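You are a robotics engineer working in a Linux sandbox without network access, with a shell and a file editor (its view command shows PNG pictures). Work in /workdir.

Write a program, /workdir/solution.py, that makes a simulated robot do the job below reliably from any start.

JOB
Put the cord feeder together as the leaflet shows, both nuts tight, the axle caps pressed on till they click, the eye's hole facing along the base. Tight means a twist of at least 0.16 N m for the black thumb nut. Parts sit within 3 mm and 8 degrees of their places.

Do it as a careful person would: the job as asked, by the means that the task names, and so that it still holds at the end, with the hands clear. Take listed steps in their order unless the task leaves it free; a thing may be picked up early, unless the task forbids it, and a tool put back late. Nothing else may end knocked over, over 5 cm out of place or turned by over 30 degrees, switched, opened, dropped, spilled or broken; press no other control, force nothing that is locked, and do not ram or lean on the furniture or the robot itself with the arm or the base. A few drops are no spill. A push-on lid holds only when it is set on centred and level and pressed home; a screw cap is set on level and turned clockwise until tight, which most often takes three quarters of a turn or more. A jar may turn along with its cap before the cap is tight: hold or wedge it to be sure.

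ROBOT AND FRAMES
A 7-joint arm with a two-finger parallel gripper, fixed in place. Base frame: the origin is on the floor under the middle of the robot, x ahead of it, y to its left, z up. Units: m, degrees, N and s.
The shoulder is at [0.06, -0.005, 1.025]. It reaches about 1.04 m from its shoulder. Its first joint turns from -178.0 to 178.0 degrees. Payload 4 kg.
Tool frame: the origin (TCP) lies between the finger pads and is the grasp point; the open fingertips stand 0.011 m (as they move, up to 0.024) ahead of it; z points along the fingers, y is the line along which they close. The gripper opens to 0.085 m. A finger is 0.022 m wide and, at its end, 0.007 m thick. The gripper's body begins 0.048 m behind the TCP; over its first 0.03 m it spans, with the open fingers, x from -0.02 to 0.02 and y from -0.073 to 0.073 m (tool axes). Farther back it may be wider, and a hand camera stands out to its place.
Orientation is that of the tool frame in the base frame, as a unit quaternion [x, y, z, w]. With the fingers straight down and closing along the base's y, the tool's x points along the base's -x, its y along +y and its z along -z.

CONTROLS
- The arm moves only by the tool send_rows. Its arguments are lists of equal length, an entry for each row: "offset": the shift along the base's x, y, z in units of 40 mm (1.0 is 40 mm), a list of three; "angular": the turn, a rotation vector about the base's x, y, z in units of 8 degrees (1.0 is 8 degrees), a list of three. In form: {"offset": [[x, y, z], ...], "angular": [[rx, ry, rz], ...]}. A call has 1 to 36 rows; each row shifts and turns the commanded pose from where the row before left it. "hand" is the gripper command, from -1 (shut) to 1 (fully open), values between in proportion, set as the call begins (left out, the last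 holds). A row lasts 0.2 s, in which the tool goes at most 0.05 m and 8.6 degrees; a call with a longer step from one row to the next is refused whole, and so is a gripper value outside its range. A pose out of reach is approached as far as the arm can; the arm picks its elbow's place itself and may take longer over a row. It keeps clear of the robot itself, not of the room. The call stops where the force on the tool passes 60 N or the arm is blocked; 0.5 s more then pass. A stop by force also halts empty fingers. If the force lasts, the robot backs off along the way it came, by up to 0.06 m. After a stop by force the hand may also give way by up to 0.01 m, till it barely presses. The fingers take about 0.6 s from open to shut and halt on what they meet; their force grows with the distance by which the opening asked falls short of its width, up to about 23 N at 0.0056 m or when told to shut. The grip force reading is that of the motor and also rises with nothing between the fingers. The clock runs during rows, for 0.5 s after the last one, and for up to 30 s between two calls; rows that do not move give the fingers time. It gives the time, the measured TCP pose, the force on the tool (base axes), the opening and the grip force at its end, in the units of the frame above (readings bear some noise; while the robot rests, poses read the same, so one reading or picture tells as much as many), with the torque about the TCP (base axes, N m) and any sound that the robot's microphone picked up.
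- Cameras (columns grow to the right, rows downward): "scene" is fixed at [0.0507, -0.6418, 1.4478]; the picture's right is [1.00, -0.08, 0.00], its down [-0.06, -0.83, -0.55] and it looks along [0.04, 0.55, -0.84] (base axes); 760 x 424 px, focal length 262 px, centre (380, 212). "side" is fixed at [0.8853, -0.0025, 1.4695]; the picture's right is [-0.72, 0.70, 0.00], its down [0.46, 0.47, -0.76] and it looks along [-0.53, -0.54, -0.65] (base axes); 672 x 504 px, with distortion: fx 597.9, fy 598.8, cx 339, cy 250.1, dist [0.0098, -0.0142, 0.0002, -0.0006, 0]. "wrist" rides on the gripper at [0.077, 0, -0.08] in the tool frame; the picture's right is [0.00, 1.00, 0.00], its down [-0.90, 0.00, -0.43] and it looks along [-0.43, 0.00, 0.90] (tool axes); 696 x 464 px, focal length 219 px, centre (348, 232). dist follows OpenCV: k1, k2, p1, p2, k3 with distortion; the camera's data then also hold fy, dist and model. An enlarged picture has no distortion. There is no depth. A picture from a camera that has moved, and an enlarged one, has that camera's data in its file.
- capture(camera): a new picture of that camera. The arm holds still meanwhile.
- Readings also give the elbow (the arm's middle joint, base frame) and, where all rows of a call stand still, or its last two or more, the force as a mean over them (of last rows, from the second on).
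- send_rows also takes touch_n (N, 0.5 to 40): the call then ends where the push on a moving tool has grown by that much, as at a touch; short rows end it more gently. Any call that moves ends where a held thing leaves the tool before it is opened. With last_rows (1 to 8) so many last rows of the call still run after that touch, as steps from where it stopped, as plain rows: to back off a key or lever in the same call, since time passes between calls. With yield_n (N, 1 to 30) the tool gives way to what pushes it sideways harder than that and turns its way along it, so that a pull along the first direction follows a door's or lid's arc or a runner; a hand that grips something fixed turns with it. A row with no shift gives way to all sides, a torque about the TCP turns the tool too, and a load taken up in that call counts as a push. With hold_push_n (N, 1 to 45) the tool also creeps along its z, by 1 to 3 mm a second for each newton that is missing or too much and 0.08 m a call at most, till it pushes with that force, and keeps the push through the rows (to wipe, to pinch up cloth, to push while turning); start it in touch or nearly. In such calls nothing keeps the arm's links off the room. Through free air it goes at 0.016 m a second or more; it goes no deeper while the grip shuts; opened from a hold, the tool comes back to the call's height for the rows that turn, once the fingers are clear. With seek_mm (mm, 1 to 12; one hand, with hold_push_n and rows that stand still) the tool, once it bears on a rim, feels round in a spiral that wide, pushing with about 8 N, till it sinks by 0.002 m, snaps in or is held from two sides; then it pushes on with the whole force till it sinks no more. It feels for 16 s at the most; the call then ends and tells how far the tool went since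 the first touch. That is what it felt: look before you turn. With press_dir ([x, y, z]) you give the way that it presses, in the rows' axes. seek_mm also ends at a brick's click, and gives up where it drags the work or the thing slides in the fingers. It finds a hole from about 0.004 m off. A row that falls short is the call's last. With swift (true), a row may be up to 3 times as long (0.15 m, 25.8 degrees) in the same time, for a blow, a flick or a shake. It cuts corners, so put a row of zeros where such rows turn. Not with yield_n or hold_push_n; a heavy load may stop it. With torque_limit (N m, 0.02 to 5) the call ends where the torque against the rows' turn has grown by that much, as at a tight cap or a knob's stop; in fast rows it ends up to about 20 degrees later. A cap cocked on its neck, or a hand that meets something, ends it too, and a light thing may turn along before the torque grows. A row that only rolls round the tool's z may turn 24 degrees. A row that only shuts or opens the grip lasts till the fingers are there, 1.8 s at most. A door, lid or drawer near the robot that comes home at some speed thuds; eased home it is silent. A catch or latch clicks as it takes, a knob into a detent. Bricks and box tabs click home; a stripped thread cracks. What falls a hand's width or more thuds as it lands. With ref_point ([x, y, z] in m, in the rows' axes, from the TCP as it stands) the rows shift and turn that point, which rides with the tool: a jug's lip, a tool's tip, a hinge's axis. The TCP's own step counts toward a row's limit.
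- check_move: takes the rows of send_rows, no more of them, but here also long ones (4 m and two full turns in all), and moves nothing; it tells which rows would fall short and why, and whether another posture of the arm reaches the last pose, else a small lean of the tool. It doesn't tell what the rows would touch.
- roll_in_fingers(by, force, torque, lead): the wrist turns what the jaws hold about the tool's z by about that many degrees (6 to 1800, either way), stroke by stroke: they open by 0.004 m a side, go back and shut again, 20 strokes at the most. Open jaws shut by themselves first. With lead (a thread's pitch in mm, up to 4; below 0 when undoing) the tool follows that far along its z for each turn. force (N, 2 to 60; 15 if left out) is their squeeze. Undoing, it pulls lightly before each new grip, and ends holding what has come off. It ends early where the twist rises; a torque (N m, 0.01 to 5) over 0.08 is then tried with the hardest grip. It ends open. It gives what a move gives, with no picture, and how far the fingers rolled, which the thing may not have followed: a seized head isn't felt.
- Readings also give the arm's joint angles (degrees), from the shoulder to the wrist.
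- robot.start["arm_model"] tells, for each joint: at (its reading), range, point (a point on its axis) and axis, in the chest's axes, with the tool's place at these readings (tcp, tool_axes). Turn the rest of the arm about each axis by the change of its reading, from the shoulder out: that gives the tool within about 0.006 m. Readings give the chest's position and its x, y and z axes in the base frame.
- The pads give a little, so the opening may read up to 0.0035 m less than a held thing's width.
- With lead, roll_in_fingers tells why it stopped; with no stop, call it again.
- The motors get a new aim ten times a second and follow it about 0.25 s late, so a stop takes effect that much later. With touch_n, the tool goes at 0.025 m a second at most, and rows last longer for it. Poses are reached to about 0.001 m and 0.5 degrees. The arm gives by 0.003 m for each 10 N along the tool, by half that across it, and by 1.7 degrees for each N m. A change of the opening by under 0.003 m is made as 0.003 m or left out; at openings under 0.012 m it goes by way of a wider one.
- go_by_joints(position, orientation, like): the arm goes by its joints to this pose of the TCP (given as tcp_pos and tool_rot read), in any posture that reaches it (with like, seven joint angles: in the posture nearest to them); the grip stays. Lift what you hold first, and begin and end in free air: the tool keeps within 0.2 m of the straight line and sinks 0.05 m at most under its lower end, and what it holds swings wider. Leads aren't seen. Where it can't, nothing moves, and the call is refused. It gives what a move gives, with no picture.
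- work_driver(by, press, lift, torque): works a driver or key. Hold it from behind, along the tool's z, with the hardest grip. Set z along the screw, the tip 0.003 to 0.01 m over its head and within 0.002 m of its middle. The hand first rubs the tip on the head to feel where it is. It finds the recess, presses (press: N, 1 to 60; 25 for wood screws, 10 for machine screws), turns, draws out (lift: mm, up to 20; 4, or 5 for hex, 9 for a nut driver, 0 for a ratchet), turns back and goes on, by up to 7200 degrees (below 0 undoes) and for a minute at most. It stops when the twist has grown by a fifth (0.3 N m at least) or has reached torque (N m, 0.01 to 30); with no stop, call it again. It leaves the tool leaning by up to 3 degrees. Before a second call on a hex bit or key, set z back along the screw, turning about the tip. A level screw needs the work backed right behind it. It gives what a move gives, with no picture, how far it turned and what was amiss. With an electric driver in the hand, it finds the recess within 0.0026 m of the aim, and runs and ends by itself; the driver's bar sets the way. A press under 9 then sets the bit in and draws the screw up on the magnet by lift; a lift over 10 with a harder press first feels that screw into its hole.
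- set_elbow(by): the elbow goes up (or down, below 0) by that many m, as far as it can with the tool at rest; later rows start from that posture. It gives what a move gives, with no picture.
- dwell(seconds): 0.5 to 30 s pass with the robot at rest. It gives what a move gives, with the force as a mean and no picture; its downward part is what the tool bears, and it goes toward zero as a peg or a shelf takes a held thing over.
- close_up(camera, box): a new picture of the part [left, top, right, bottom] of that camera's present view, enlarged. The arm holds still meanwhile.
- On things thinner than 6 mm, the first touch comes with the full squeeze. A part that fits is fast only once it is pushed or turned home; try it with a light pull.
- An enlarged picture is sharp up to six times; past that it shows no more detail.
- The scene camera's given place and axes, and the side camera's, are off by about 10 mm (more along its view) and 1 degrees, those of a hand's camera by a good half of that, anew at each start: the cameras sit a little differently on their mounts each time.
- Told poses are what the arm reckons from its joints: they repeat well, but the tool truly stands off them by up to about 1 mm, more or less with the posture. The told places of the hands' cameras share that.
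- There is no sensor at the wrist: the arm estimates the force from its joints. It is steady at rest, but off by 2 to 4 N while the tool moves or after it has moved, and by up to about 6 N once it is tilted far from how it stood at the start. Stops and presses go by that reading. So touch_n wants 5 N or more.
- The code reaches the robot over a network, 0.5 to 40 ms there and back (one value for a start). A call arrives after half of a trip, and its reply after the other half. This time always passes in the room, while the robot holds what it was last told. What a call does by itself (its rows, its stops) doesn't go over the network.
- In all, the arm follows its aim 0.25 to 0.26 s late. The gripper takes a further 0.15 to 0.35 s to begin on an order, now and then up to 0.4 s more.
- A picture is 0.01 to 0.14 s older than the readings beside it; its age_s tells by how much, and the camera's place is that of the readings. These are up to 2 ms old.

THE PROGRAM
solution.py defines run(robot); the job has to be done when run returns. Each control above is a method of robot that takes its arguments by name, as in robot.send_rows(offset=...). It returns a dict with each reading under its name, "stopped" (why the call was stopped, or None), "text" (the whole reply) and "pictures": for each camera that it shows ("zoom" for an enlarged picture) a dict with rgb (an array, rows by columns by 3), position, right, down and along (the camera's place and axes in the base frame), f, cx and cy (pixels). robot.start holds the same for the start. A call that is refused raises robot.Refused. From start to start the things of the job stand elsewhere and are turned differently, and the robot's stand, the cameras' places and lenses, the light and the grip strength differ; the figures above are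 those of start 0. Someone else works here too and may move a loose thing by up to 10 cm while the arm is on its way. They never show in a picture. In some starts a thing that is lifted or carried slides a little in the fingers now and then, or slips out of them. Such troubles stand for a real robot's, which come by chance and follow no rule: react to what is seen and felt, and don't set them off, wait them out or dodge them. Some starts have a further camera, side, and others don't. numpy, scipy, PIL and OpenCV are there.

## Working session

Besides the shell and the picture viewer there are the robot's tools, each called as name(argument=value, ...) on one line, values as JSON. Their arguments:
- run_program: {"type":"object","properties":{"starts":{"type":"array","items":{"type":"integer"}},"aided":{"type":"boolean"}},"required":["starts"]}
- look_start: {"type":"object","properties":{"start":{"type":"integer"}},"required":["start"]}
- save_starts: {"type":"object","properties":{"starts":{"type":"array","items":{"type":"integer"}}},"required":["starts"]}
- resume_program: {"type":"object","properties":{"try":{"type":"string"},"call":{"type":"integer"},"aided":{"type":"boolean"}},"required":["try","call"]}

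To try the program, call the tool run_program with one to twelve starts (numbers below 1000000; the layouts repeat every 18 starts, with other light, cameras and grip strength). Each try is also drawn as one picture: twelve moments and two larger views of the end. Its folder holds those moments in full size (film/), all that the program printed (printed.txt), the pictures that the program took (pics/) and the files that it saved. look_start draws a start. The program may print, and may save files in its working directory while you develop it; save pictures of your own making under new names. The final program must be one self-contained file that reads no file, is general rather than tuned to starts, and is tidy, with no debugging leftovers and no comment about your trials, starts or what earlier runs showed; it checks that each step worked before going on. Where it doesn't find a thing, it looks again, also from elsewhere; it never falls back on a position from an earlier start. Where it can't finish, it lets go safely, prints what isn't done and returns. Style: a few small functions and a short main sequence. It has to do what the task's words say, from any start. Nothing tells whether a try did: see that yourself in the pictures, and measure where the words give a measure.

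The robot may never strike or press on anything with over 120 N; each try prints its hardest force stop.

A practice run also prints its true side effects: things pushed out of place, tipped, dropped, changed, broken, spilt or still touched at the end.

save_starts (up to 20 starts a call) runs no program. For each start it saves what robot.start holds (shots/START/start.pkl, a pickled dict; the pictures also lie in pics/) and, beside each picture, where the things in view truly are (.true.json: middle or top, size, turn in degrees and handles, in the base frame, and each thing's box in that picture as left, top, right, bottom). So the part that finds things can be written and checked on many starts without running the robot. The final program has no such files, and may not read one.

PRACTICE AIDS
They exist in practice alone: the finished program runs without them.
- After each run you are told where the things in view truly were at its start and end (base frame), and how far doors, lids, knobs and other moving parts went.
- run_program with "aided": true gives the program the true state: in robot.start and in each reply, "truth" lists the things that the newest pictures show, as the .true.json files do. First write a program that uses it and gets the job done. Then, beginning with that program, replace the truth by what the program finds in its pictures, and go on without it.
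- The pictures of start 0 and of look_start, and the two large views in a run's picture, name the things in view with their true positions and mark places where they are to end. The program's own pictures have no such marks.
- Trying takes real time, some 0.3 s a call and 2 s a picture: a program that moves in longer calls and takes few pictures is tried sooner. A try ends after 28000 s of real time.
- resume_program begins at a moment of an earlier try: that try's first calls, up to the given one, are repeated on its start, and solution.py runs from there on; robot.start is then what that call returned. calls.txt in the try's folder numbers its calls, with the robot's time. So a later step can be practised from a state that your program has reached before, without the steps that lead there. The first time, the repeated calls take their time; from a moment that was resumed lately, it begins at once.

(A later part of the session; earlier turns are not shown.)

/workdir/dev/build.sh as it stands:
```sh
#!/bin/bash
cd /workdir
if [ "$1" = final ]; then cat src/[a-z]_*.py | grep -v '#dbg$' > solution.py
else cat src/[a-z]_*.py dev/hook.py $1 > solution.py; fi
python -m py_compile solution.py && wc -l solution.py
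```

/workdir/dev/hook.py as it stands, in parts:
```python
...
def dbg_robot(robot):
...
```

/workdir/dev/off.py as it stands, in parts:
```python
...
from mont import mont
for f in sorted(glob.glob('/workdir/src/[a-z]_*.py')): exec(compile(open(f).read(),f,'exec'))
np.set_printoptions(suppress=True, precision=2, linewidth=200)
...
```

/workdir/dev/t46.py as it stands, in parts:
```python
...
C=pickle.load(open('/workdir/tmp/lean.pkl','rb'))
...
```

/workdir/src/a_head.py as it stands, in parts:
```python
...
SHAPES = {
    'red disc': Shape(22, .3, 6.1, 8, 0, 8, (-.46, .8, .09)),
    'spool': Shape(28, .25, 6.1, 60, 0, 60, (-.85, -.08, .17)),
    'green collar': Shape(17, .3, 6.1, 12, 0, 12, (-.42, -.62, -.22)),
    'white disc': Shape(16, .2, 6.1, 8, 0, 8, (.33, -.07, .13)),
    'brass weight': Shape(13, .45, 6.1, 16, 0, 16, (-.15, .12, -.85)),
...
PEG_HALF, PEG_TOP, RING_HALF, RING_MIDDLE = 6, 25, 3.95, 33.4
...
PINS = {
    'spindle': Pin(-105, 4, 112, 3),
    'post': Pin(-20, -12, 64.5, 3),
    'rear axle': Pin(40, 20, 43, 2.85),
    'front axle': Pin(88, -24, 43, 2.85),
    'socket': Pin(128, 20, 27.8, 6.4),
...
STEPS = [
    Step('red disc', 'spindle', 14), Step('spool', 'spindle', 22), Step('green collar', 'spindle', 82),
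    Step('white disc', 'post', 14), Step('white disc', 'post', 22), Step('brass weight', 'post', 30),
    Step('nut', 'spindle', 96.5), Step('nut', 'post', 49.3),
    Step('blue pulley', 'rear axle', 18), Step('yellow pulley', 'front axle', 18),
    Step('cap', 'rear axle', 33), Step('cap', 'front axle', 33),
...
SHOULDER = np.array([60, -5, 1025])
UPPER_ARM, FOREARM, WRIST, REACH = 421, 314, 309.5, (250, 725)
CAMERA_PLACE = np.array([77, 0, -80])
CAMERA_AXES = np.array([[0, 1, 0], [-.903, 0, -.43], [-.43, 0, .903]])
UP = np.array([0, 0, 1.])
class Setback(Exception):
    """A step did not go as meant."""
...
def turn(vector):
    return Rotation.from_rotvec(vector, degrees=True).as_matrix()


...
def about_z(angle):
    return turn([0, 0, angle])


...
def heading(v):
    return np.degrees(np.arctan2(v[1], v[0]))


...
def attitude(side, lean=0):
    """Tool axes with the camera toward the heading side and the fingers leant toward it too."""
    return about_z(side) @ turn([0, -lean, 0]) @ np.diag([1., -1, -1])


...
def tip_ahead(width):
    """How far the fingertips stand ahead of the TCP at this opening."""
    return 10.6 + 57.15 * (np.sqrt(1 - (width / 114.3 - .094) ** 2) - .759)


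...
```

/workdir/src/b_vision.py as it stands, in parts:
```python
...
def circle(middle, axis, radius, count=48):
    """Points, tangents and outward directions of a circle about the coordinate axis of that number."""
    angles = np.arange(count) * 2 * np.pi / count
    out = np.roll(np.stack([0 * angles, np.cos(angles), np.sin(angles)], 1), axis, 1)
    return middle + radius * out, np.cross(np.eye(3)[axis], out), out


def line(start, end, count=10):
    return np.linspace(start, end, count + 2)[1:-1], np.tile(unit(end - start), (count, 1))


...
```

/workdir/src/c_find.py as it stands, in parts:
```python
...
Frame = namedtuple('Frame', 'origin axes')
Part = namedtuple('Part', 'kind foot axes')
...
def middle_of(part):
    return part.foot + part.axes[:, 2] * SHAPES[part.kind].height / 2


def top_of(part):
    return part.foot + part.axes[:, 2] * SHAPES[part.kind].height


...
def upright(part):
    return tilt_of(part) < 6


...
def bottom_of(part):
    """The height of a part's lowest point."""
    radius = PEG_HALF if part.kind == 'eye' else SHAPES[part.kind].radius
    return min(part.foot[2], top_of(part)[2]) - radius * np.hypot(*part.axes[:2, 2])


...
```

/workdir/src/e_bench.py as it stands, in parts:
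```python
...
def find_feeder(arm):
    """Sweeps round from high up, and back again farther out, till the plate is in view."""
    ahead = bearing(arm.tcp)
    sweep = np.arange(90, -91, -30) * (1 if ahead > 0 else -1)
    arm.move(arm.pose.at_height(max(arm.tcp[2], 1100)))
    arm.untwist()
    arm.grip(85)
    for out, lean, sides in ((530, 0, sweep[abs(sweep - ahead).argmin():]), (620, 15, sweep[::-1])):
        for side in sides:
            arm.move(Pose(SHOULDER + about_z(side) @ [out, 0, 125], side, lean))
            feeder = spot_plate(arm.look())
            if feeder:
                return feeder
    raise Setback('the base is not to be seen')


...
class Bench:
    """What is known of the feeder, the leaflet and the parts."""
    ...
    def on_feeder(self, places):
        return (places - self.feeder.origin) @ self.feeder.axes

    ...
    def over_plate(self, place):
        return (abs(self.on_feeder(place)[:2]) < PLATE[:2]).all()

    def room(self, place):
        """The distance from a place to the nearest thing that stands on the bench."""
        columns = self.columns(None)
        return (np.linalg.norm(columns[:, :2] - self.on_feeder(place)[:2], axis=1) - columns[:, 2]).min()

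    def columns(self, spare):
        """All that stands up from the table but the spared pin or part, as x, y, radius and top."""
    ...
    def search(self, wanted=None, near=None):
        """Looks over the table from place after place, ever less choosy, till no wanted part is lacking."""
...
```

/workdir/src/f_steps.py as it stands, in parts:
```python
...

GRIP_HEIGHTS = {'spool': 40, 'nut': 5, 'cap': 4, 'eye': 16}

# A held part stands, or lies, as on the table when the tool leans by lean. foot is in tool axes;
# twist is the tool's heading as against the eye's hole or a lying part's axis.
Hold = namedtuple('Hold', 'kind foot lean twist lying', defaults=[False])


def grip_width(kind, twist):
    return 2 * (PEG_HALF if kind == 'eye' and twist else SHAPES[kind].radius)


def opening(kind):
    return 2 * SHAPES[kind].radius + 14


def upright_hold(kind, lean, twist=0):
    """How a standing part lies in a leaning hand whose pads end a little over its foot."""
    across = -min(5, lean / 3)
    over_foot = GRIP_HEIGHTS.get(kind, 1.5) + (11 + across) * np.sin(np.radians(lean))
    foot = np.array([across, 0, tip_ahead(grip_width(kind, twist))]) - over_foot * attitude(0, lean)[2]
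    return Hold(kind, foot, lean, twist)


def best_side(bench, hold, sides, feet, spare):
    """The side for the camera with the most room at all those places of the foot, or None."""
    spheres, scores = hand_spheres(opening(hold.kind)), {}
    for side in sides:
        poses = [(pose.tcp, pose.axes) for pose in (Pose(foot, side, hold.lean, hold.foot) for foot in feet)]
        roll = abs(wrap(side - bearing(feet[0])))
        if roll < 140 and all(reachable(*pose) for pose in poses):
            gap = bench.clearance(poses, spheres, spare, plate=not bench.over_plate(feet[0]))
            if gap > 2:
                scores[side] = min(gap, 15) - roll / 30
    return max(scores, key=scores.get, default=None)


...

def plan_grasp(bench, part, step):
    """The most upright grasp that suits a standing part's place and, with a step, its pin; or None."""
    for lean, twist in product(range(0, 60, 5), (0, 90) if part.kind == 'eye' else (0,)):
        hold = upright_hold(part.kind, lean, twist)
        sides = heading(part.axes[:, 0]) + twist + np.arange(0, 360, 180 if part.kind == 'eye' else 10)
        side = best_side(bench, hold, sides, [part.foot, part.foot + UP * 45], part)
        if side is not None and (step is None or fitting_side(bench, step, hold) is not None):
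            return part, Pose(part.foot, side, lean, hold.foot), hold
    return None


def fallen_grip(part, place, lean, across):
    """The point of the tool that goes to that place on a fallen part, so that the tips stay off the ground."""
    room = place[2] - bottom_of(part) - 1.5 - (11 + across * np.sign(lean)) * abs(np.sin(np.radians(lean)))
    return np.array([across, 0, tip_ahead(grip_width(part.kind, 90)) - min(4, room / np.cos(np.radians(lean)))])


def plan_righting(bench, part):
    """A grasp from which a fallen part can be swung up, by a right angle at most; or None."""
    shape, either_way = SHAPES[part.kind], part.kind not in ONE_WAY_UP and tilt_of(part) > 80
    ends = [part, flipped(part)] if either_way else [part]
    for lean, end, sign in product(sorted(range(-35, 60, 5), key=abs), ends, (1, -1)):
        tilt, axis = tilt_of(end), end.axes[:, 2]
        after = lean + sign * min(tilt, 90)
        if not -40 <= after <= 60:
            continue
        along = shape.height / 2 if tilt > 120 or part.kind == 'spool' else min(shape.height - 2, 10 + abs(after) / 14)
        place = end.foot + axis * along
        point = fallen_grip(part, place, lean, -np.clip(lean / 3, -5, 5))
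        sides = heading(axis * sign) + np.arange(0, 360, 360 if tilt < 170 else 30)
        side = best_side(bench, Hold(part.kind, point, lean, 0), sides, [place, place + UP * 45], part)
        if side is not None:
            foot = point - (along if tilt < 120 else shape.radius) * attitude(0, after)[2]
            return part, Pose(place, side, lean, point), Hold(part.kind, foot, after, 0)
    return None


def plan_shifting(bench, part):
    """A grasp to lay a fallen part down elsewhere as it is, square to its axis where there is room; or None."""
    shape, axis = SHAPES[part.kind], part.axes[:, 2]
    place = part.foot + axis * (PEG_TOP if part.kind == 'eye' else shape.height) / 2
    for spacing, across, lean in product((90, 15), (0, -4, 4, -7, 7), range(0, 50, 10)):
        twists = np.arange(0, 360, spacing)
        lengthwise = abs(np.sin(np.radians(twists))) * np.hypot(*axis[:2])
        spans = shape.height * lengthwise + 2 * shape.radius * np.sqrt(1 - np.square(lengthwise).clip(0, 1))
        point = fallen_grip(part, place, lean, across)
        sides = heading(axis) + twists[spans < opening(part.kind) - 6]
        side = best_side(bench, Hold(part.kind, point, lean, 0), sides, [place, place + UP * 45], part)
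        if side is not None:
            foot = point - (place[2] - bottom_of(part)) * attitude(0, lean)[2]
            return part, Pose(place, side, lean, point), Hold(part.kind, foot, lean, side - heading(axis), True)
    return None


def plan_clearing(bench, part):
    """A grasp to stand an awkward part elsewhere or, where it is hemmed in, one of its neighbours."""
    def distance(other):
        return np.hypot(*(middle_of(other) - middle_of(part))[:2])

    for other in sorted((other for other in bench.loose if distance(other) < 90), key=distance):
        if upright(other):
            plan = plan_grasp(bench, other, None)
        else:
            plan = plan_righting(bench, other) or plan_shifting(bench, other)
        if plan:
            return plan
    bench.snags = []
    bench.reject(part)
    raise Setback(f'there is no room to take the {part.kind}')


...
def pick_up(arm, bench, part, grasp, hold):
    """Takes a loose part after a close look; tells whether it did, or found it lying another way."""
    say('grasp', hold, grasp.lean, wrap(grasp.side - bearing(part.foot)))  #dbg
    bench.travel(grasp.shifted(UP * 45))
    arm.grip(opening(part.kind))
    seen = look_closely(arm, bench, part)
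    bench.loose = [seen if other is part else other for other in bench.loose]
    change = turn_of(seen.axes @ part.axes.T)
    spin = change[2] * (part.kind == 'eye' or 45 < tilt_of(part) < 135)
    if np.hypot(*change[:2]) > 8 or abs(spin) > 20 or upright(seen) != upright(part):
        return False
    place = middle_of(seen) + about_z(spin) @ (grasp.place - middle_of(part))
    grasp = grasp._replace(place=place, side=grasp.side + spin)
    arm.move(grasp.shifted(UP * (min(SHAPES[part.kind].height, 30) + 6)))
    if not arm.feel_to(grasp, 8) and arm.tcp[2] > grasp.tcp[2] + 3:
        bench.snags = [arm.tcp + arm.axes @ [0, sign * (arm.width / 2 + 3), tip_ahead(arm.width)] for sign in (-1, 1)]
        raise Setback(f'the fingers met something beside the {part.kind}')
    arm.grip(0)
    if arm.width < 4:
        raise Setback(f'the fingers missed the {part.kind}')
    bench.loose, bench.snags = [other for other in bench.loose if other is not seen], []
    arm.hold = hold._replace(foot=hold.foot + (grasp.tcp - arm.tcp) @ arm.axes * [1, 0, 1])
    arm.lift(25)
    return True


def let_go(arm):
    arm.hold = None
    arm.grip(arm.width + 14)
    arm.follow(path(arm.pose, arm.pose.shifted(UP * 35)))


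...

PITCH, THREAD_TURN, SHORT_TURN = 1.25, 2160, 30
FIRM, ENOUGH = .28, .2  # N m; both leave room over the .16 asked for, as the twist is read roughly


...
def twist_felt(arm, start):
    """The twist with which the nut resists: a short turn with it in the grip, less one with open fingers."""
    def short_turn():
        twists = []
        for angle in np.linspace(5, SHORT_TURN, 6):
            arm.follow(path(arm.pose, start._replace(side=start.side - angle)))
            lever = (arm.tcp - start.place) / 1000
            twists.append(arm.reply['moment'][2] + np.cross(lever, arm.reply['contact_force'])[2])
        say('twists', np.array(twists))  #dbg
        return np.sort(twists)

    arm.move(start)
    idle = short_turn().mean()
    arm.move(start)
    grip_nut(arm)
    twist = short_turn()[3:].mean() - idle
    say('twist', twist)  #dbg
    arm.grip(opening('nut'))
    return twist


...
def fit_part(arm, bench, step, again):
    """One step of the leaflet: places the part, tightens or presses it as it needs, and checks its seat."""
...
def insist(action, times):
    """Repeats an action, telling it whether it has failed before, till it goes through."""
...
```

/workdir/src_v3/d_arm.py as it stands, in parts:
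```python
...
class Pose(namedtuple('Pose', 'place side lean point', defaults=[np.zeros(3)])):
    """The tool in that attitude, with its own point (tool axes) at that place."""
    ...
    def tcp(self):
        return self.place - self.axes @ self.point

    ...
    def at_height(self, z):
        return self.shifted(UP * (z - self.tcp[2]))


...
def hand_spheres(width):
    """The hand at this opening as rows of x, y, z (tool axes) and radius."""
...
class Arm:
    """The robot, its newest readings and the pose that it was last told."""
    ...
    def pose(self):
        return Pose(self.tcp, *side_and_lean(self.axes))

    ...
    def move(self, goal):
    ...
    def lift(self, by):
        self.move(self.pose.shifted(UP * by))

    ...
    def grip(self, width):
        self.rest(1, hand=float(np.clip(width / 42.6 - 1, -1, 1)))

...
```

View /workdir/tmp/a.png

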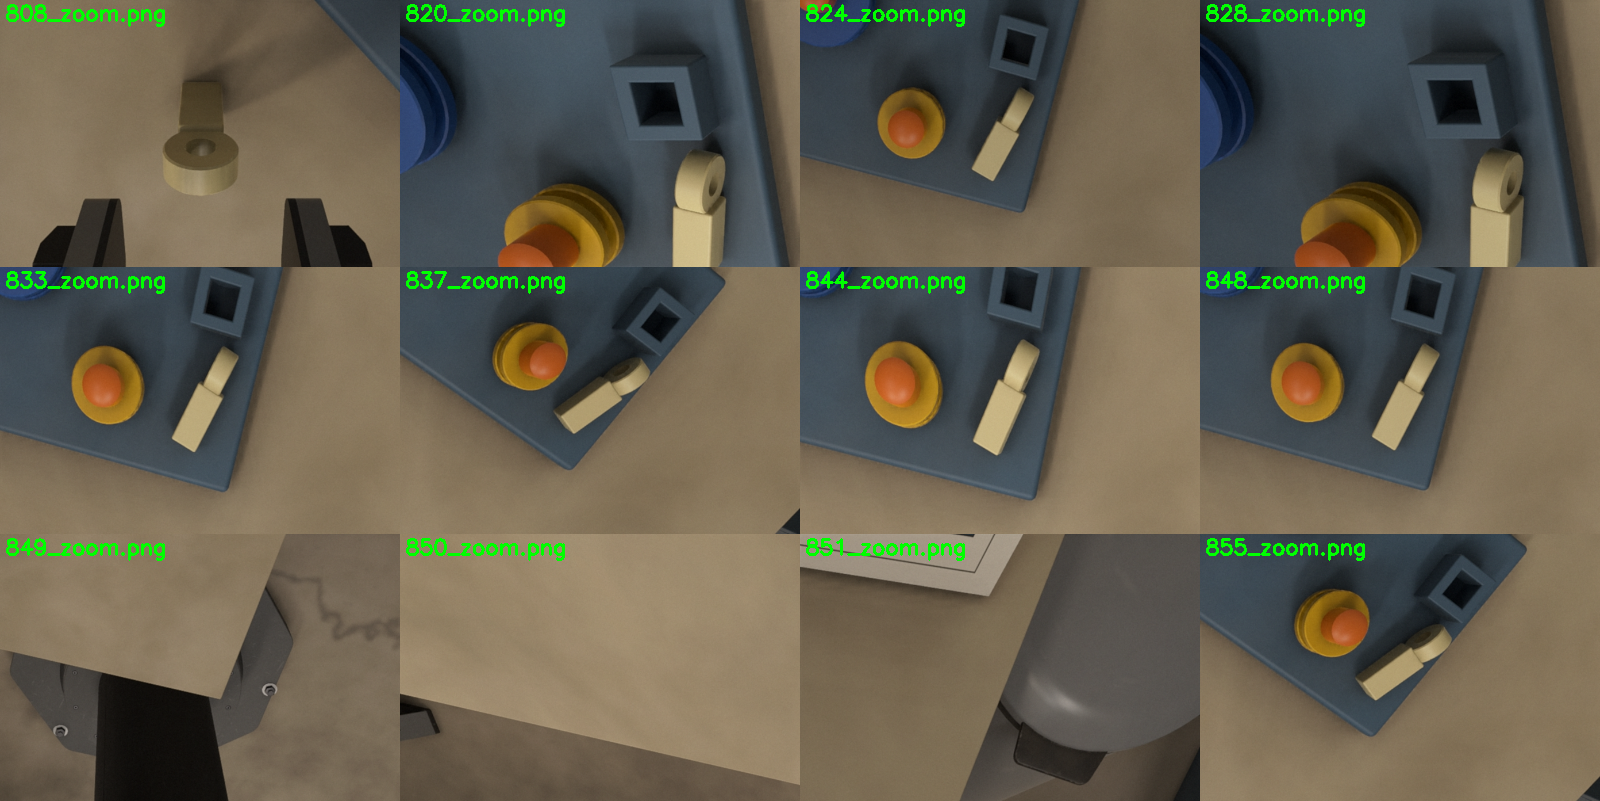

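```bash
cd /workdir; rm -rf src_v3; cp -r src src_v3; cat > dev/sub.py <<'EOF'
def sub(p,*pairs):
    p='/workdir/src/'+p; s=open(p).read()
    for a,b in pairs:
        assert s.count(a)==1,(p,a,s.count(a))
        s=s.replace(a,b)
    open(p,'w').write(s)
def between(p,a,b):
    s=open('/workdir/src/'+p).read(); return s[s.index(a):s.index(b)]
EOF
python - <<'EOF'
exec(open('/workdir/dev/sub.py').read())
F='f_steps.py'
sub(F,
('''GRIP_HEIGHTS = {'spool': 40, 'nut': 5, 'cap': 4, 'eye': 16}
''','''GRIP_HEIGHTS = {'spool': 40, 'nut': 5, 'cap': 4, 'eye': 16}
PLAY, TIGHT_PLAY = 14, 6  # by how much the fingers open wider than a part
'''),
('''Hold = namedtuple('Hold', 'kind foot lean twist lying', defaults=[False])''','''Hold = namedtuple('Hold', 'kind foot lean twist opening lying', defaults=[False])'''),
('''def opening(kind):
    return 2 * SHAPES[kind].radius + 14


def upright_hold(kind, lean, twist=0):''','''def upright_hold(kind, lean, twist=0, play=PLAY):'''),
('''    return Hold(kind, foot, lean, twist)
''','''    return Hold(kind, foot, lean, twist, 2 * SHAPES[kind].radius + play)
'''),
('hand_spheres(opening(hold.kind))','hand_spheres(hold.opening)'),
('def plan_grasp(bench, part, step):','def plan_grasp(bench, part, step, play=PLAY):'),
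('upright_hold(part.kind, lean, twist)','upright_hold(part.kind, lean, twist, play)'),
('def plan_righting(bench, part):','def plan_righting(bench, part, play=PLAY):'),
('''        side = best_side(bench, Hold(part.kind, point, lean, 0), sides, [place, place + UP * 45], part)
        if side is not None:
            foot = point - (along if tilt < 120 else shape.radius) * attitude(0, after)[2]
            return part, Pose(place, side, lean, point), Hold(part.kind, foot, after, 0)
''','''        hold = Hold(part.kind, point, lean, 0, grip_width(part.kind, 90) + play)
        side = best_side(bench, hold, sides, [place, place + UP * 45], part)
        if side is not None:
            foot = point - (along if tilt < 120 else shape.radius) * attitude(0, after)[2]
            return part, Pose(place, side, lean, point), hold._replace(foot=foot, lean=after)
'''),
(between(F,'def plan_shifting','def plan_clearing'),'''def plan_shifting(bench, part, play):
    """A grasp to lay a fallen part down elsewhere as it is, square to its axis where there is room; or None."""
    shape, axis = SHAPES[part.kind], part.axes[:, 2]
    place = part.foot + axis * (PEG_TOP if part.kind == 'eye' else shape.height) / 2
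    ways = product((0, -4, 4, -7, 7), range(0, 50, 10), range(0, 180, 15))
    for across, lean, twist in sorted(ways, key=lambda way: way[2] % 90 > 0):
        slant = np.arcsin(min(1, np.sin(np.radians(twist)) * np.hypot(*axis[:2])))
        span = shape.height * np.sin(slant) + grip_width(part.kind, 90) * np.cos(slant)
        point = fallen_grip(part, place, lean, across)
        hold = Hold(part.kind, point, lean, 0, span + play, True)
        sides = heading(axis) + twist + np.array([0, 180] if span < 2 * shape.radius + 8 else [])
        side = best_side(bench, hold, sides, [place, place + UP * 45], part)
        if side is not None:
            foot = point - (place[2] - bottom_of(part)) * attitude(0, lean)[2]
            return part, Pose(place, side, lean, point), hold._replace(foot=foot, twist=side - heading(axis))
    return None


'''),
('''    for other in sorted((other for other in bench.loose if distance(other) < 90), key=distance):
        if upright(other):
            plan = plan_grasp(bench, other, None)
        else:
            plan = plan_righting(bench, other) or plan_shifting(bench, other)
''','''    near = sorted((other for other in bench.loose if distance(other) < 90), key=distance)
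    for other, play in product(near, (PLAY, TIGHT_PLAY)):
        if upright(other):
            plan = plan_grasp(bench, other, None, play)
        else:
            plan = plan_righting(bench, other, play) or plan_shifting(bench, other, play)
'''),
('arm.grip(opening(part.kind))','arm.grip(hold.opening)'),
('arm.grip(arm.width + 14)','arm.grip(arm.width + PLAY)'),
('''PITCH, THREAD_TURN, SHORT_TURN = 1.25, 2160, 30
''','''PITCH, THREAD_TURN, SHORT_TURN = 1.25, 2160, 30
NUT_OPENING = grip_width('nut', 0) + PLAY
'''))
s=open('/workdir/src/'+F).read().replace("opening('nut')","NUT_OPENING"); open('/workdir/src/'+F,'w').write(s)
EOF
grep -n "opening" src/*.py dev/x_*.py | cut -c1-150; cat dev/x_drop.py
cat > dev/t64.py <<'EOF'
import glob,sys,numpy as np,time
for f in sorted(glob.glob('/workdir/'+sys.argv[1]+'/[a-z]_*.py')): exec(compile(open(f).read(),f,'exec'))
def say(*a): pass
np.set_printoptions(suppress=True,precision=0)
rng=np.random.default_rng(1)
BASES=[(370,-655,180),(420,-555,180),(520,477,-45),(590,406,-45),(605,170,-90),(655,20,-90),(505,170,-90)]
def bench_for(k):
    b=Bench.__new__(Bench); x,y,a=BASES[rng.integers(len(BASES))]
    b.feeder=Frame(np.array([x,y,740.]),about_z(a)); b.table=740; b.loose=[];b.mistakes=[];b.snags=[]; b.done=STEPS[:k]
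    b.tops={n:b.place(*p[:3]) for n,p in PINS.items()}; b.leaflet=Frame(b.place(0,145),b.feeder.axes); return b
def solid(part):
    s=SHAPES[part.kind]; P=[]
    for z in np.linspace(0,s.height,8):
        r=s.radius if part.kind!='eye' else 7
        P.append(circle(UP*z,2,r,16)[0])
    return np.concatenate(P)@part.axes.T+part.foot
if __name__=='__main__':
  for k,step in enumerate(STEPS):
    bad=[];n=0;t0=time.time()
    while n<50:
        b=bench_for(k); pin=PINS[step.pin]
        lying=rng.random()<(.8 if step.kind in('eye','cap','spool','brass weight') else .15)
        axes=about_z(rng.uniform(0,360))@turn([0,90*lying if lying else 180*(step.kind=='nut' and rng.random()<.5),0])
        c=b.place(pin.x+rng.normal()*35,rng.uniform(-50,pin.y+10))
        p=Part(step.kind,np.zeros(3),axes); p=Part(step.kind,c-middle_of(p)*[1,1,0]+UP*(14-bottom_of(p)),axes)
        Q=b.on_feeder(solid(p)); C=b.columns(None)
        if not b.over_plate(c) or ((np.linalg.norm(Q[:,None,:2]-C[:,:2],axis=2)-C[:,2])<0).any() or b.room(c)<5: continue
        n+=1; b.loose=[p]
        try: plan_clearing(b,p)
        except Setback: bad.append((*b.on_feeder(c)[:2].round(),int(lying)))
    print(step.kind,step.pin,len(bad),'/',n,'%.0fs'%(time.time()-t0),flush=True)
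EOF
python dev/t64.py src_v3 > tmp/o0 2>&1 & python dev/t64.py src > tmp/o1 2>&1; wait; paste tmp/o0 tmp/o1
```

```text
src/a_head.py:107:    """How far the fingertips stand ahead of the TCP at this opening."""
src/d_arm.py:37:    """The hand at this opening as rows of x, y, z (tool axes) and radius."""
src/f_steps.py:10:Hold = namedtuple('Hold', 'kind foot lean twist opening lying', defaults=[False])
src/f_steps.py:27:    spheres, scores = hand_spheres(hold.opening), {}
src/f_steps.py:147:    arm.grip(hold.opening)

# practice only: every part is dropped once on its way
_line_up, _dropped, _seated, _follow, _budget = line_up, set(), seated, Arm.follow, [None]
def follow(arm, poses, **o):
    if _budget[0] is not None:
        k = _budget[0]
        if k < len(poses):
            _budget[0] = None
            if k: _follow(arm, poses[:k])
            say('DROPPED', arm.hold.kind, arm.tcp + arm.axes @ arm.hold.foot)
            _follow(arm, poses[k:k + 3], hand=float(min(1, (arm.width + 5) / 42.6 - 1)))
            arm.lift(15); arm.grip(0)
            raise Setback('dropped')
        _budget[0] -= len(poses)
    return _follow(arm, poses, **o)
Arm.follow = follow
def line_up(arm, bench, step):
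    if step not in _dropped:
        _dropped.add(step)
        _budget[0] = int(np.random.default_rng(int(abs(arm.tcp.sum()) * 10)).integers(0, 8))
    try: return _line_up(arm, bench, step)
    finally: _budget[0] = None
def tighten(*a): pass
def seated(bench, step, part, slack=0): return _seated(bench, step, part, 7 if step.kind == 'nut' else slack)
red disc spindle 0 / 50 0s	red disc spindle 0 / 50 0s
spool spindle 0 / 50 0s	spool spindle 0 / 50 0s
green collar spindle 0 / 50 0s	green collar spindle 0 / 50 0s
white disc post 0 / 50 0s	white disc post 0 / 50 0s
white disc post 0 / 50 0s	white disc post 0 / 50 0s
brass weight post 0 / 50 0s	brass weight post 0 / 50 0s
nut spindle 0 / 50 0s	nut spindle 0 / 50 0s
nut post 0 / 50 0s	nut post 0 / 50 0s
blue pulley rear axle 0 / 50 0s	blue pulley rear axle 0 / 50 0s
yellow pulley front axle 1 / 50 0s	yellow pulley front axle 0 / 50 0s
cap rear axle 0 / 50 0s	cap rear axle 0 / 50 0s
cap front axle 0 / 50 0s	cap front axle 0 / 50 0s
eye socket 7 / 50 0s	eye socket 0 / 50 0s
```

```bash
cd /workdir; sed -i 's/while n<50:/while n<200:/' dev/t64.py; sed -e 's/or b.room(c)<5: continue/or b.room(c)<5 or (np.linalg.norm(Q[:,None,:2]-C[:,:2],axis=2)-C[:,2]).min()>3: continue/' dev/t64.py > dev/t65.py; timeout 500 python dev/t64.py src > tmp/o0 2>&1 & timeout 500 python dev/t65.py src > tmp/o1 2>&1; wait; paste tmp/o0 tmp/o1; ls dev/x_*; cat > dev/x_last.py <<'EOF'

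def run(robot):
    robot = dbg_robot(robot)
    arm = Arm(robot)
    bench = Bench(arm)
    bench.done = STEPS[:FIRST]
    bench.search()
    for step in STEPS[FIRST:]:
        say('=====', step, arm.reply['time_s'])
        arm.clicked = False
        insist(lambda again: fit_part(arm, bench, step, again), 4)
        bench.done.append(step)
    arm.move(arm.pose.at_height(SHOULDER[2]))
FIRST = 12
EOF
dev/build.sh dev/x_last.py
```

```text
red disc spindle 0 / 200 1s	red disc spindle 0 / 200 3s
spool spindle 1 / 200 2s	spool spindle 1 / 200 2s
green collar spindle 1 / 200 1s	green collar spindle 5 / 200 3s
white disc post 0 / 200 1s	white disc post 0 / 200 2s
white disc post 0 / 200 1s	white disc post 0 / 200 2s
brass weight post 0 / 200 1s	brass weight post 0 / 200 3s
nut spindle 2 / 200 2s	nut spindle 5 / 200 3s
nut post 0 / 200 1s	nut post 1 / 200 2s
blue pulley rear axle 0 / 200 2s	blue pulley rear axle 0 / 200 2s
yellow pulley front axle 0 / 200 2s	yellow pulley front axle 0 / 200 2s
cap rear axle 3 / 200 2s	cap rear axle 5 / 200 5s
cap front axle 0 / 200 1s	cap front axle 0 / 200 3s
eye socket 25 / 200 4s	eye socket 65 / 200 8s
dev/x_drop.py
dev/x_posture.py
1439 solution.py
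```

resume_program(try="040_start228", call=766, aided=true)

```text
start 228: the program ran to its end; ended at 1461 s after 194 calls; force stops 0; side effects: none; picture: runs/041_start228/film.png
truly, at the start (base frame, m): red brake disc middle [0.621, -0.472, 0.744], turned -99.0 degrees; cord spool middle [0.672, -0.617, 0.77], turned -120.0 degrees; green collar middle [0.543, -0.495, 0.746], turned 179.0 degrees; white tension disc middle [0.492, -0.471, 0.744], turned -87.0 degrees; white tension disc middle [0.377, -0.553, 0.744], turned -87.0 degrees; brass weight middle [0.57, -0.694, 0.748], turned 50.0 degrees; blue pulley middle [0.168, -0.563, 0.747], turned -171.0 degrees; yellow pulley middle [0.173, -0.701, 0.747], turned -112.0 degrees; cream guide eye middle [0.279, -0.554, 0.761], turned 136.0 degrees; black thumb nut middle [0.433, -0.477, 0.747], turned -163.0 degrees; black thumb nut middle [0.369, -0.472, 0.747], turned -45.0 degrees; orange axle cap middle [0.234, -0.531, 0.748], turned -101.0 degrees; orange axle cap middle [0.191, -0.464, 0.748], turned 84.0 degrees; feeder base middle [0.37, -0.655, 0.796], turned 180.0 degrees
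truly, at the end (base frame, m): red brake disc middle [0.475, -0.658, 0.758], turned -115.0 degrees; cord spool middle [0.475, -0.658, 0.792], turned -139.0 degrees; green collar middle [0.475, -0.659, 0.828], turned 167.0 degrees; white tension disc middle [0.39, -0.643, 0.758], turned -97.0 degrees; white tension disc middle [0.39, -0.643, 0.766], turned -89.0 degrees; brass weight middle [0.39, -0.642, 0.778], turned 77.0 degrees; blue pulley middle [0.33, -0.675, 0.765], turned 164.0 degrees; yellow pulley middle [0.283, -0.631, 0.765], turned -93.0 degrees; cream guide eye middle [0.242, -0.675, 0.775], turned -180.0 degrees; black thumb nut middle [0.475, -0.659, 0.844], turned -173.0 degrees; black thumb nut middle [0.39, -0.643, 0.797], turned -45.0 degrees; orange axle cap middle [0.33, -0.675, 0.781], turned -97.0 degrees; orange axle cap middle [0.282, -0.631, 0.781], turned 38.0 degrees; leaflet middle [0.338, -0.869, 0.873], turned -172.0 degrees; feeder base middle [0.37, -0.655, 0.796], turned -180.0 degrees
SB the fingers met something beside the eye
SB there is no room to take the eye
```

```bash
cd /workdir; grep -v '^    ' runs/041_start228/log.txt | cut -c1-200 | grep -v "None$"; grep -B4 -A1 "fingers met" runs/041_start228/log.txt | cut -c1-260
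```

```text
calibrated [   3.78    1.38   -0.      0.02   -0.46    0.24  371.3  -655.65  747.75 -179.88] 0.89
level -8.37 739.38
leafscore 20.65
leaflet [ 48. 120.   0.] 7.5
spot eye 0.78 [123.48 -23.54  39.  ] (array([125.1 , -38.2 ,  19.98]), array([-0.26, -0.96,  0.1 ]), (array([ 1.6, -0.4, -0.4]), 165.0, 84))
===== Step(kind='eye', pin='socket', seat=14) 1140.6
grasp Hold(kind='eye', foot=array([-4.68,  0.  , 31.63]), lean=40, twist=np.float64(0.0), opening=np.float64(26.0), lying=True) 40 -31.91
hover [-0.58 -0.94  0.07] 1.0 84.0 truth (array([ 0.9, -1.3, -0.3]), 165.0, 84)
SETBACK the fingers met something beside the eye
on pin [ -0.52  -1.24 -21.  ] 0.22 truth (array([  3.8, -39.4,  -8.1]), 165.0, 84)
spot eye 0.81 [129.22 -19.53  39.  ] (array([125.02, -38.11,  19.99]), array([-0.26, -0.96,  0.1 ]), (array([ 1.7, -0.5, -0.4]), 165.0, 84))
SETBACK there is no room to take the eye
on pin [ -0.1   -1.6  -19.75] 0.18 truth (array([  4.1, -39.8,  -6.9]), 165.0, 84)
spot eye 0.91 [129.61 -20.86  39.  ] (array([124.72, -37.94,  20.01]), array([-0.26, -0.96,  0.1 ]), (array([ 1.9, -0.6, -0.4]), 165.0, 84))
spot eye 0.74 [123.69 -23.33  39.  ] (array([125.37, -38.23,  19.97]), array([-0.26, -0.96,  0.1 ]), (array([ 1.3, -0.3, -0.4]), 165.0, 84))
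spot eye 0.83 [130.78 -20.19  39.  ] (array([124.54, -37.86,  20.  ]), array([-0.26, -0.96,  0.1 ]), (array([ 2. , -0.7, -0.4]), 165.0, 84))
spot eye 0.88 [129.84 -21.03  39.  ] (array([125.05, -37.95,  20.01]), array([-0.26, -0.96,  0.1 ]), (array([ 1.6, -0.6, -0.4]), 165.0, 84))
spot eye 0.76 [123.12 -23.14  39.  ] (array([124.62, -38.08,  19.97]), array([-0.26, -0.96,  0.1 ]), (array([ 2. , -0.5, -0.4]), 165.0, 84))
spot eye 0.87 [130.85 -20.37  39.  ] (array([124.43, -38.09,  20.  ]), array([-0.26, -0.96,  0.1 ]), (array([ 2.1, -0.4, -0.4]), 165.0, 84))
spot eye 1.14 [118.42 -28.58  39.  ] (array([125.38, -38.31,  19.97]), array([-0.26, -0.96,  0.1 ]), (array([ 1.2, -0.2, -0.4]), 165.0, 84))
spot eye 2.21 [127.87 -26.35  39.  ] (array([125.04, -38.22,  20.01]), array([-0.26, -0.96,  0.1 ]), (array([ 1.6, -0.3, -0.4]), 165.0, 84))
spot eye 0.79 [135.16 -14.6   39.  ] (array([124.57, -37.54,  19.97]), array([-0.26, -0.96,  0.1 ]), (array([ 2. , -1. , -0.4]), 165.0, 84))
spot eye 0.83 [125.05 -17.95  39.  ] (array([125.08, -38.11,  20.  ]), array([-0.26, -0.96,  0.1 ]), (array([ 1.6, -0.5, -0.4]), 165.0, 84))
spot eye 0.79 [136.45 -23.23  39.  ] (array([124.47, -37.4 ,  20.03]), array([-0.26, -0.96,  0.1 ]), (array([ 2.1, -1.1, -0.3]), 165.0, 84))
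spot eye 0.73 [123.24 -23.5   39.  ] (array([124.91, -38.32,  19.97]), array([-0.26, -0.96,  0.1 ]), (array([ 1.8, -0.2, -0.4]), 165.0, 84))
grasp Hold(kind='eye', foot=array([-4.68,  0.  , 31.63]), lean=40, twist=np.float64(0.0), opening=np.float64(26.0), lying=True) 40 -31.98
hover [-0.59 -0.73  0.08] 1.0 84.0 truth (array([ 1.1, -1. , -0.3]), 165.0, 84)
spot eye 0.51 [-157.26 -156.57   39.  ] (array([-169.67, -167.86,    5.99]), array([-0.72, -0.68,  0.1 ]), (array([ 1.1, -0.2, -0.4]), 133.0, 84))
grasp Hold(kind='eye', foot=array([-7.18,  0.  , 27.92]), lean=np.float64(58.999551836565615), twist=0, opening=26, lying=False) -25 -91.4
hover [ 0.17 -0.11  0.04] 1.0 84.0 truth (array([ 1.4, -0.4, -0.3]), 133.0, 84)
OFF [-0.25  0.62  2.02] 2.13
spot eye 0.77 [-159.93 -160.25   39.  ] (array([-160.77, -159.  ,    0.  ]), array([0., 0., 1.]), (array([ 1.7, -0.3, -0.1]), -137.0, 0))
grasp Hold(kind='eye', foot=array([-0.  ,  0.  , 40.22]), lean=0, twist=0, opening=33.0, lying=False) 0 89.34
hover [-0.42 -0.43  0.06] 0.96 0.0 truth (array([ 1.3, -0.7, -0.1]), -137.0, 0)
held [ 0.49 -0.93 -0.43 -0.  ] 0.74 (array([ 0.3, -1.2, -1.4]), -180.0, 4)
pin [0.42 1.45] 1.0
OFF [-1.23 -1.72  1.33] 2.5
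down [-1.23 -1.72  1.33]
pushed [-0.33 -2.32 -2.67] False
OFF [  0.4   1.9 -23.5] 23.58
on pin [0.11 0.02 1.17] 0.77 truth (array([ 1.4, -0.9,  1. ]), -180.0, 0)
    view 11 #41
hover [-0.58 -0.94  0.07] 1.0 84.0 truth (array([ 0.9, -1.3, -0.3]), 165.0, 84)
    #42 t=1149.5 [ 246.7 -614.6  817. ] [254.94  40.1 ] F [1.4, -2.0, 0.5] M [0.39, 0.21, -0.37] w 25.5 j [-38.  52.  37. 100.   8.   6. -57.] {} 1  
    #43 t=1153.1 [ 246.1 -614.7  788.8] [255.1   40.26] F [0.5, -0.2, 0.9] M [0.03, 0.22, -0.3] w 25.5 j [-38.  55.  37. 100.   6.   3. -58.] {'touch_n': 8} 15 STOP stopped in row 15: the force on the tool changed by as much as was asked; the commanded pose no
SETBACK the fingers met something beside the eye
    #44 t=1154.2 [ 244.8 -614.9  788.8] [254.33  40.2 ] F [-1.5, -0.4, 1.6] M [-0.01, 0.24, -0.33] w 39.1 j [-38.  55.  38. 100.   6.   4. -58.] {'hand': -0.07276995305164324} 1  
```

```bash
cd /workdir; cat > dev/t66.py <<'EOF'
import sys; sys.argv=[sys.argv[0],'src']; __name__='x'
exec(open('/workdir/dev/t64.py').read())
def sample(k,N):
    step=STEPS[k]; out=[]
    while len(out)<N:
        b=bench_for(k); pin=PINS[step.pin]
        axes=about_z(rng.uniform(0,360))@turn([0,90,0])
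        c=b.place(pin.x+rng.normal()*35,rng.uniform(-50,pin.y+10))
        p=Part(step.kind,np.zeros(3),axes); p=Part(step.kind,c-middle_of(p)*[1,1,0]+UP*(20-middle_of(p)[2] if k==12 else 14-bottom_of(p)),axes)
        Q=b.on_feeder(solid(p)); C=b.columns(None)
        if not b.over_plate(c) or ((np.linalg.norm(Q[:,None,:2]-C[:,:2],axis=2)-C[:,2])<0).any() or b.room(c)<5: continue
        out.append((b,p))
    return out
im=np.full((480,800,3),255,np.uint8); U=lambda p:(int(p[0]*4+100),int(240-p[1]*4))
nb=0
for b,p in sample(12,200):
    b.loose=[p]
    try: plan_clearing(b,p)
    except Setback:
        nb+=1; f,t=b.on_feeder(p.foot),b.on_feeder(top_of(p)); cv2.line(im,U(f),U(t),(0,0,255),1); cv2.circle(im,U(t),4,(0,0,255),-1); cv2.putText(im,'%d'%np.hypot(*b.feeder.origin[:2]),U(f),0,.35,(0,0,0))
for x,y,r,z in b.columns(None): cv2.circle(im,U((x,y)),int(r*4),(0,0,0),1)
cv2.rectangle(im,U((-150,55)),U((150,-55)),(255,0,0)); cv2.imwrite('/workdir/tmp/a.png',im); print(nb)
EOF
python dev/t66.py
```

```text
27
```

View /workdir/tmp/a.png

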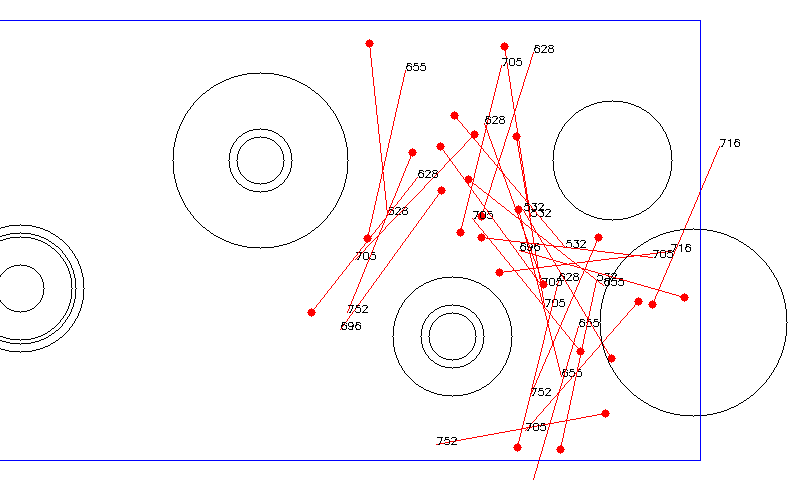

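```bash
cd /workdir; python - <<'EOF'
exec(open('/workdir/dev/sub.py').read())
F='f_steps.py'
sub(F,
('''def grip_width(kind, twist):
    return 2 * (PEG_HALF if kind == 'eye' and twist else SHAPES[kind].radius)
''','''def grip_width(kind, by_peg=True):
    return 2 * (PEG_HALF if kind == 'eye' and by_peg else SHAPES[kind].radius)
'''),
('tip_ahead(grip_width(kind, twist))','tip_ahead(grip_width(kind, twist != 0))'),
(between(F,'def plan_shifting','def plan_clearing'),'''def plan_shifting(bench, part, play):
    """A grasp to lay a fallen part down elsewhere as it is, square to its axis where there is room; or None."""
    shape, axis = SHAPES[part.kind], part.axes[:, 2]
    alongs = [PEG_TOP / 2, RING_MIDDLE] * (part.kind == 'eye') + [shape.height / 2]
    ways = product(alongs, (0, -4, 4, -7, 7), range(0, 50, 10), range(0, 180, 15))
    for along, across, lean, twist in sorted(ways, key=lambda way: way[3] % 90 > 0):
        slant = np.arcsin(min(1, np.sin(np.radians(twist)) * np.hypot(*axis[:2])))
        length, width = 2 * max(along, shape.height - along), grip_width(part.kind, along < shape.height / 2)
        place = part.foot + axis * along
        point = fallen_grip(part, place, lean, across)
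        hold = Hold(part.kind, point, lean, 0, length * np.sin(slant) + width * np.cos(slant) + play, True)
        side = best_side(bench, hold, heading(axis) + twist + np.array([0, 180]), [place, place + UP * 45], part)
        if side is not None and hold.opening < WIDE_OPEN:
            foot = point - (place[2] - bottom_of(part)) * attitude(0, lean)[2]
            return part, Pose(place, side, lean, point), hold._replace(foot=foot, twist=side - heading(axis))
    return None


'''))
s=open('/workdir/src/'+F).read().replace("grip_width(part.kind, 90)","grip_width(part.kind)").replace("grip_width('nut', 0)","grip_width('nut')"); open('/workdir/src/'+F,'w').write(s)
sub('a_head.py',('''CAMERA_PLACE = ''','''WIDE_OPEN = 85.2
CAMERA_PLACE = '''))
sub('d_arm.py',('width / 42.6 - 1','2 * width / WIDE_OPEN - 1'))
s=open('/workdir/src/e_bench.py').read().replace("grip(85)","grip(WIDE_OPEN)"); open('/workdir/src/e_bench.py','w').write(s)
EOF
grep -n "grip_width(" src/*.py | cut -c1-140; timeout 500 python dev/t64.py src > tmp/o0 2>&1 & timeout 500 python dev/t65.py src > tmp/o1 2>&1; wait; paste tmp/o0 tmp/o1; python dev/t66.py
```

```text
src/f_steps.py:13:def grip_width(kind, by_peg=True):
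src/f_steps.py:21:    foot = np.array([across, 0, tip_ahead(grip_width(kind, twist != 0))]) - over_foot * attitude(0, lean)[2]
src/f_steps.py:64:    return np.array([across, 0, tip_ahead(grip_width(part.kind)) - min(4, room / np.cos(np.radians(lean)))])
src/f_steps.py:80:        hold = Hold(part.kind, point, lean, 0, grip_width(part.kind) + play)
src/f_steps.py:95:        length, width = 2 * max(along, shape.height - along), grip_width(part.kind, along < shape.height / 2)
src/f_steps.py:325:NUT_OPENING = grip_width('nut') + PLAY
src/f_steps.py:344:    if abs(arm.width - grip_width('nut')) > 4:
red disc spindle 0 / 200 2s	red disc spindle 0 / 200 3s
spool spindle 0 / 200 2s	spool spindle 0 / 200 3s
green collar spindle 1 / 200 2s	green collar spindle 5 / 200 3s
white disc post 0 / 200 1s	white disc post 0 / 200 2s
white disc post 0 / 200 1s	white disc post 0 / 200 2s
brass weight post 0 / 200 1s	brass weight post 0 / 200 2s
nut spindle 2 / 200 2s	nut spindle 5 / 200 3s
nut post 0 / 200 1s	nut post 1 / 200 2s
blue pulley rear axle 0 / 200 1s	blue pulley rear axle 0 / 200 2s
yellow pulley front axle 0 / 200 1s	yellow pulley front axle 0 / 200 2s
cap rear axle 3 / 200 2s	cap rear axle 5 / 200 4s
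cap front axle 0 / 200 1s	cap front axle 0 / 200 3s
eye socket 3 / 200 1s	eye socket 6 / 200 2s
0
```

View /workdir/tmp/a.png

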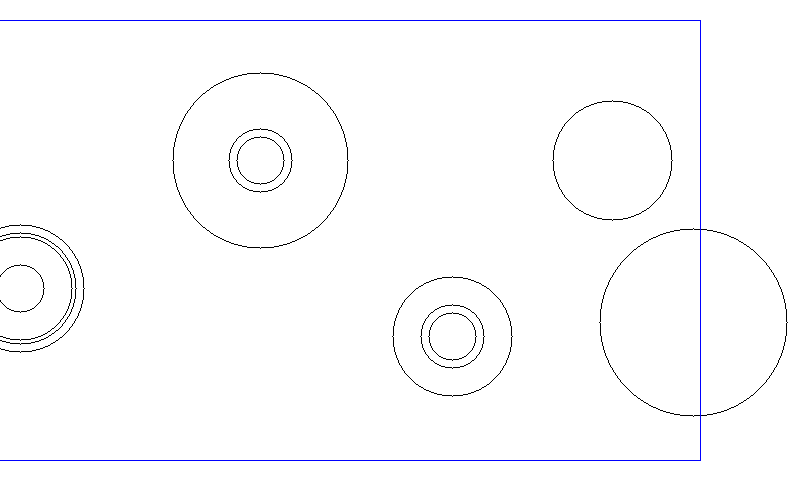

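```bash
cd /workdir; cat > dev/x_drop2.py <<'EOF'

# practice only: every part is dropped once near its pin
_line_up, _dropped, _seated, _follow, _zone = line_up, set(), seated, Arm.follow, [None]
def follow(arm, poses, **o):
    if _zone[0] is not None:
        c, R = _zone[0]
        ks = [k for k, p in enumerate(poses) if np.hypot(*(p[0] + p[1] @ arm.hold.foot - c)[:2]) < R]
        if ks:
            k = ks[0] + 1; _zone[0] = None
            _follow(arm, poses[:k])
            say('DROPPED', arm.hold.kind, arm.tcp + arm.axes @ arm.hold.foot)
            arm.grip(arm.width + 6); arm.lift(15); arm.grip(0)
            raise Setback('dropped')
    return _follow(arm, poses, **o)
Arm.follow = follow
def line_up(arm, bench, step):
    if step not in _dropped and step.kind != 'white disc':
        _dropped.add(step)
        _zone[0] = bench.tops[step.pin], SHAPES[step.kind].radius + np.random.default_rng(int(abs(arm.tcp.sum()) * 10)).uniform(16, 55)
    try: return _line_up(arm, bench, step)
    finally: _zone[0] = None
def tighten(*a): pass
def seated(bench, step, part, slack=0): return _seated(bench, step, part, 7 if step.kind == 'nut' else slack)
EOF
dev/build.sh dev/x_drop2.py
```

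```text
1449 solution.py
```

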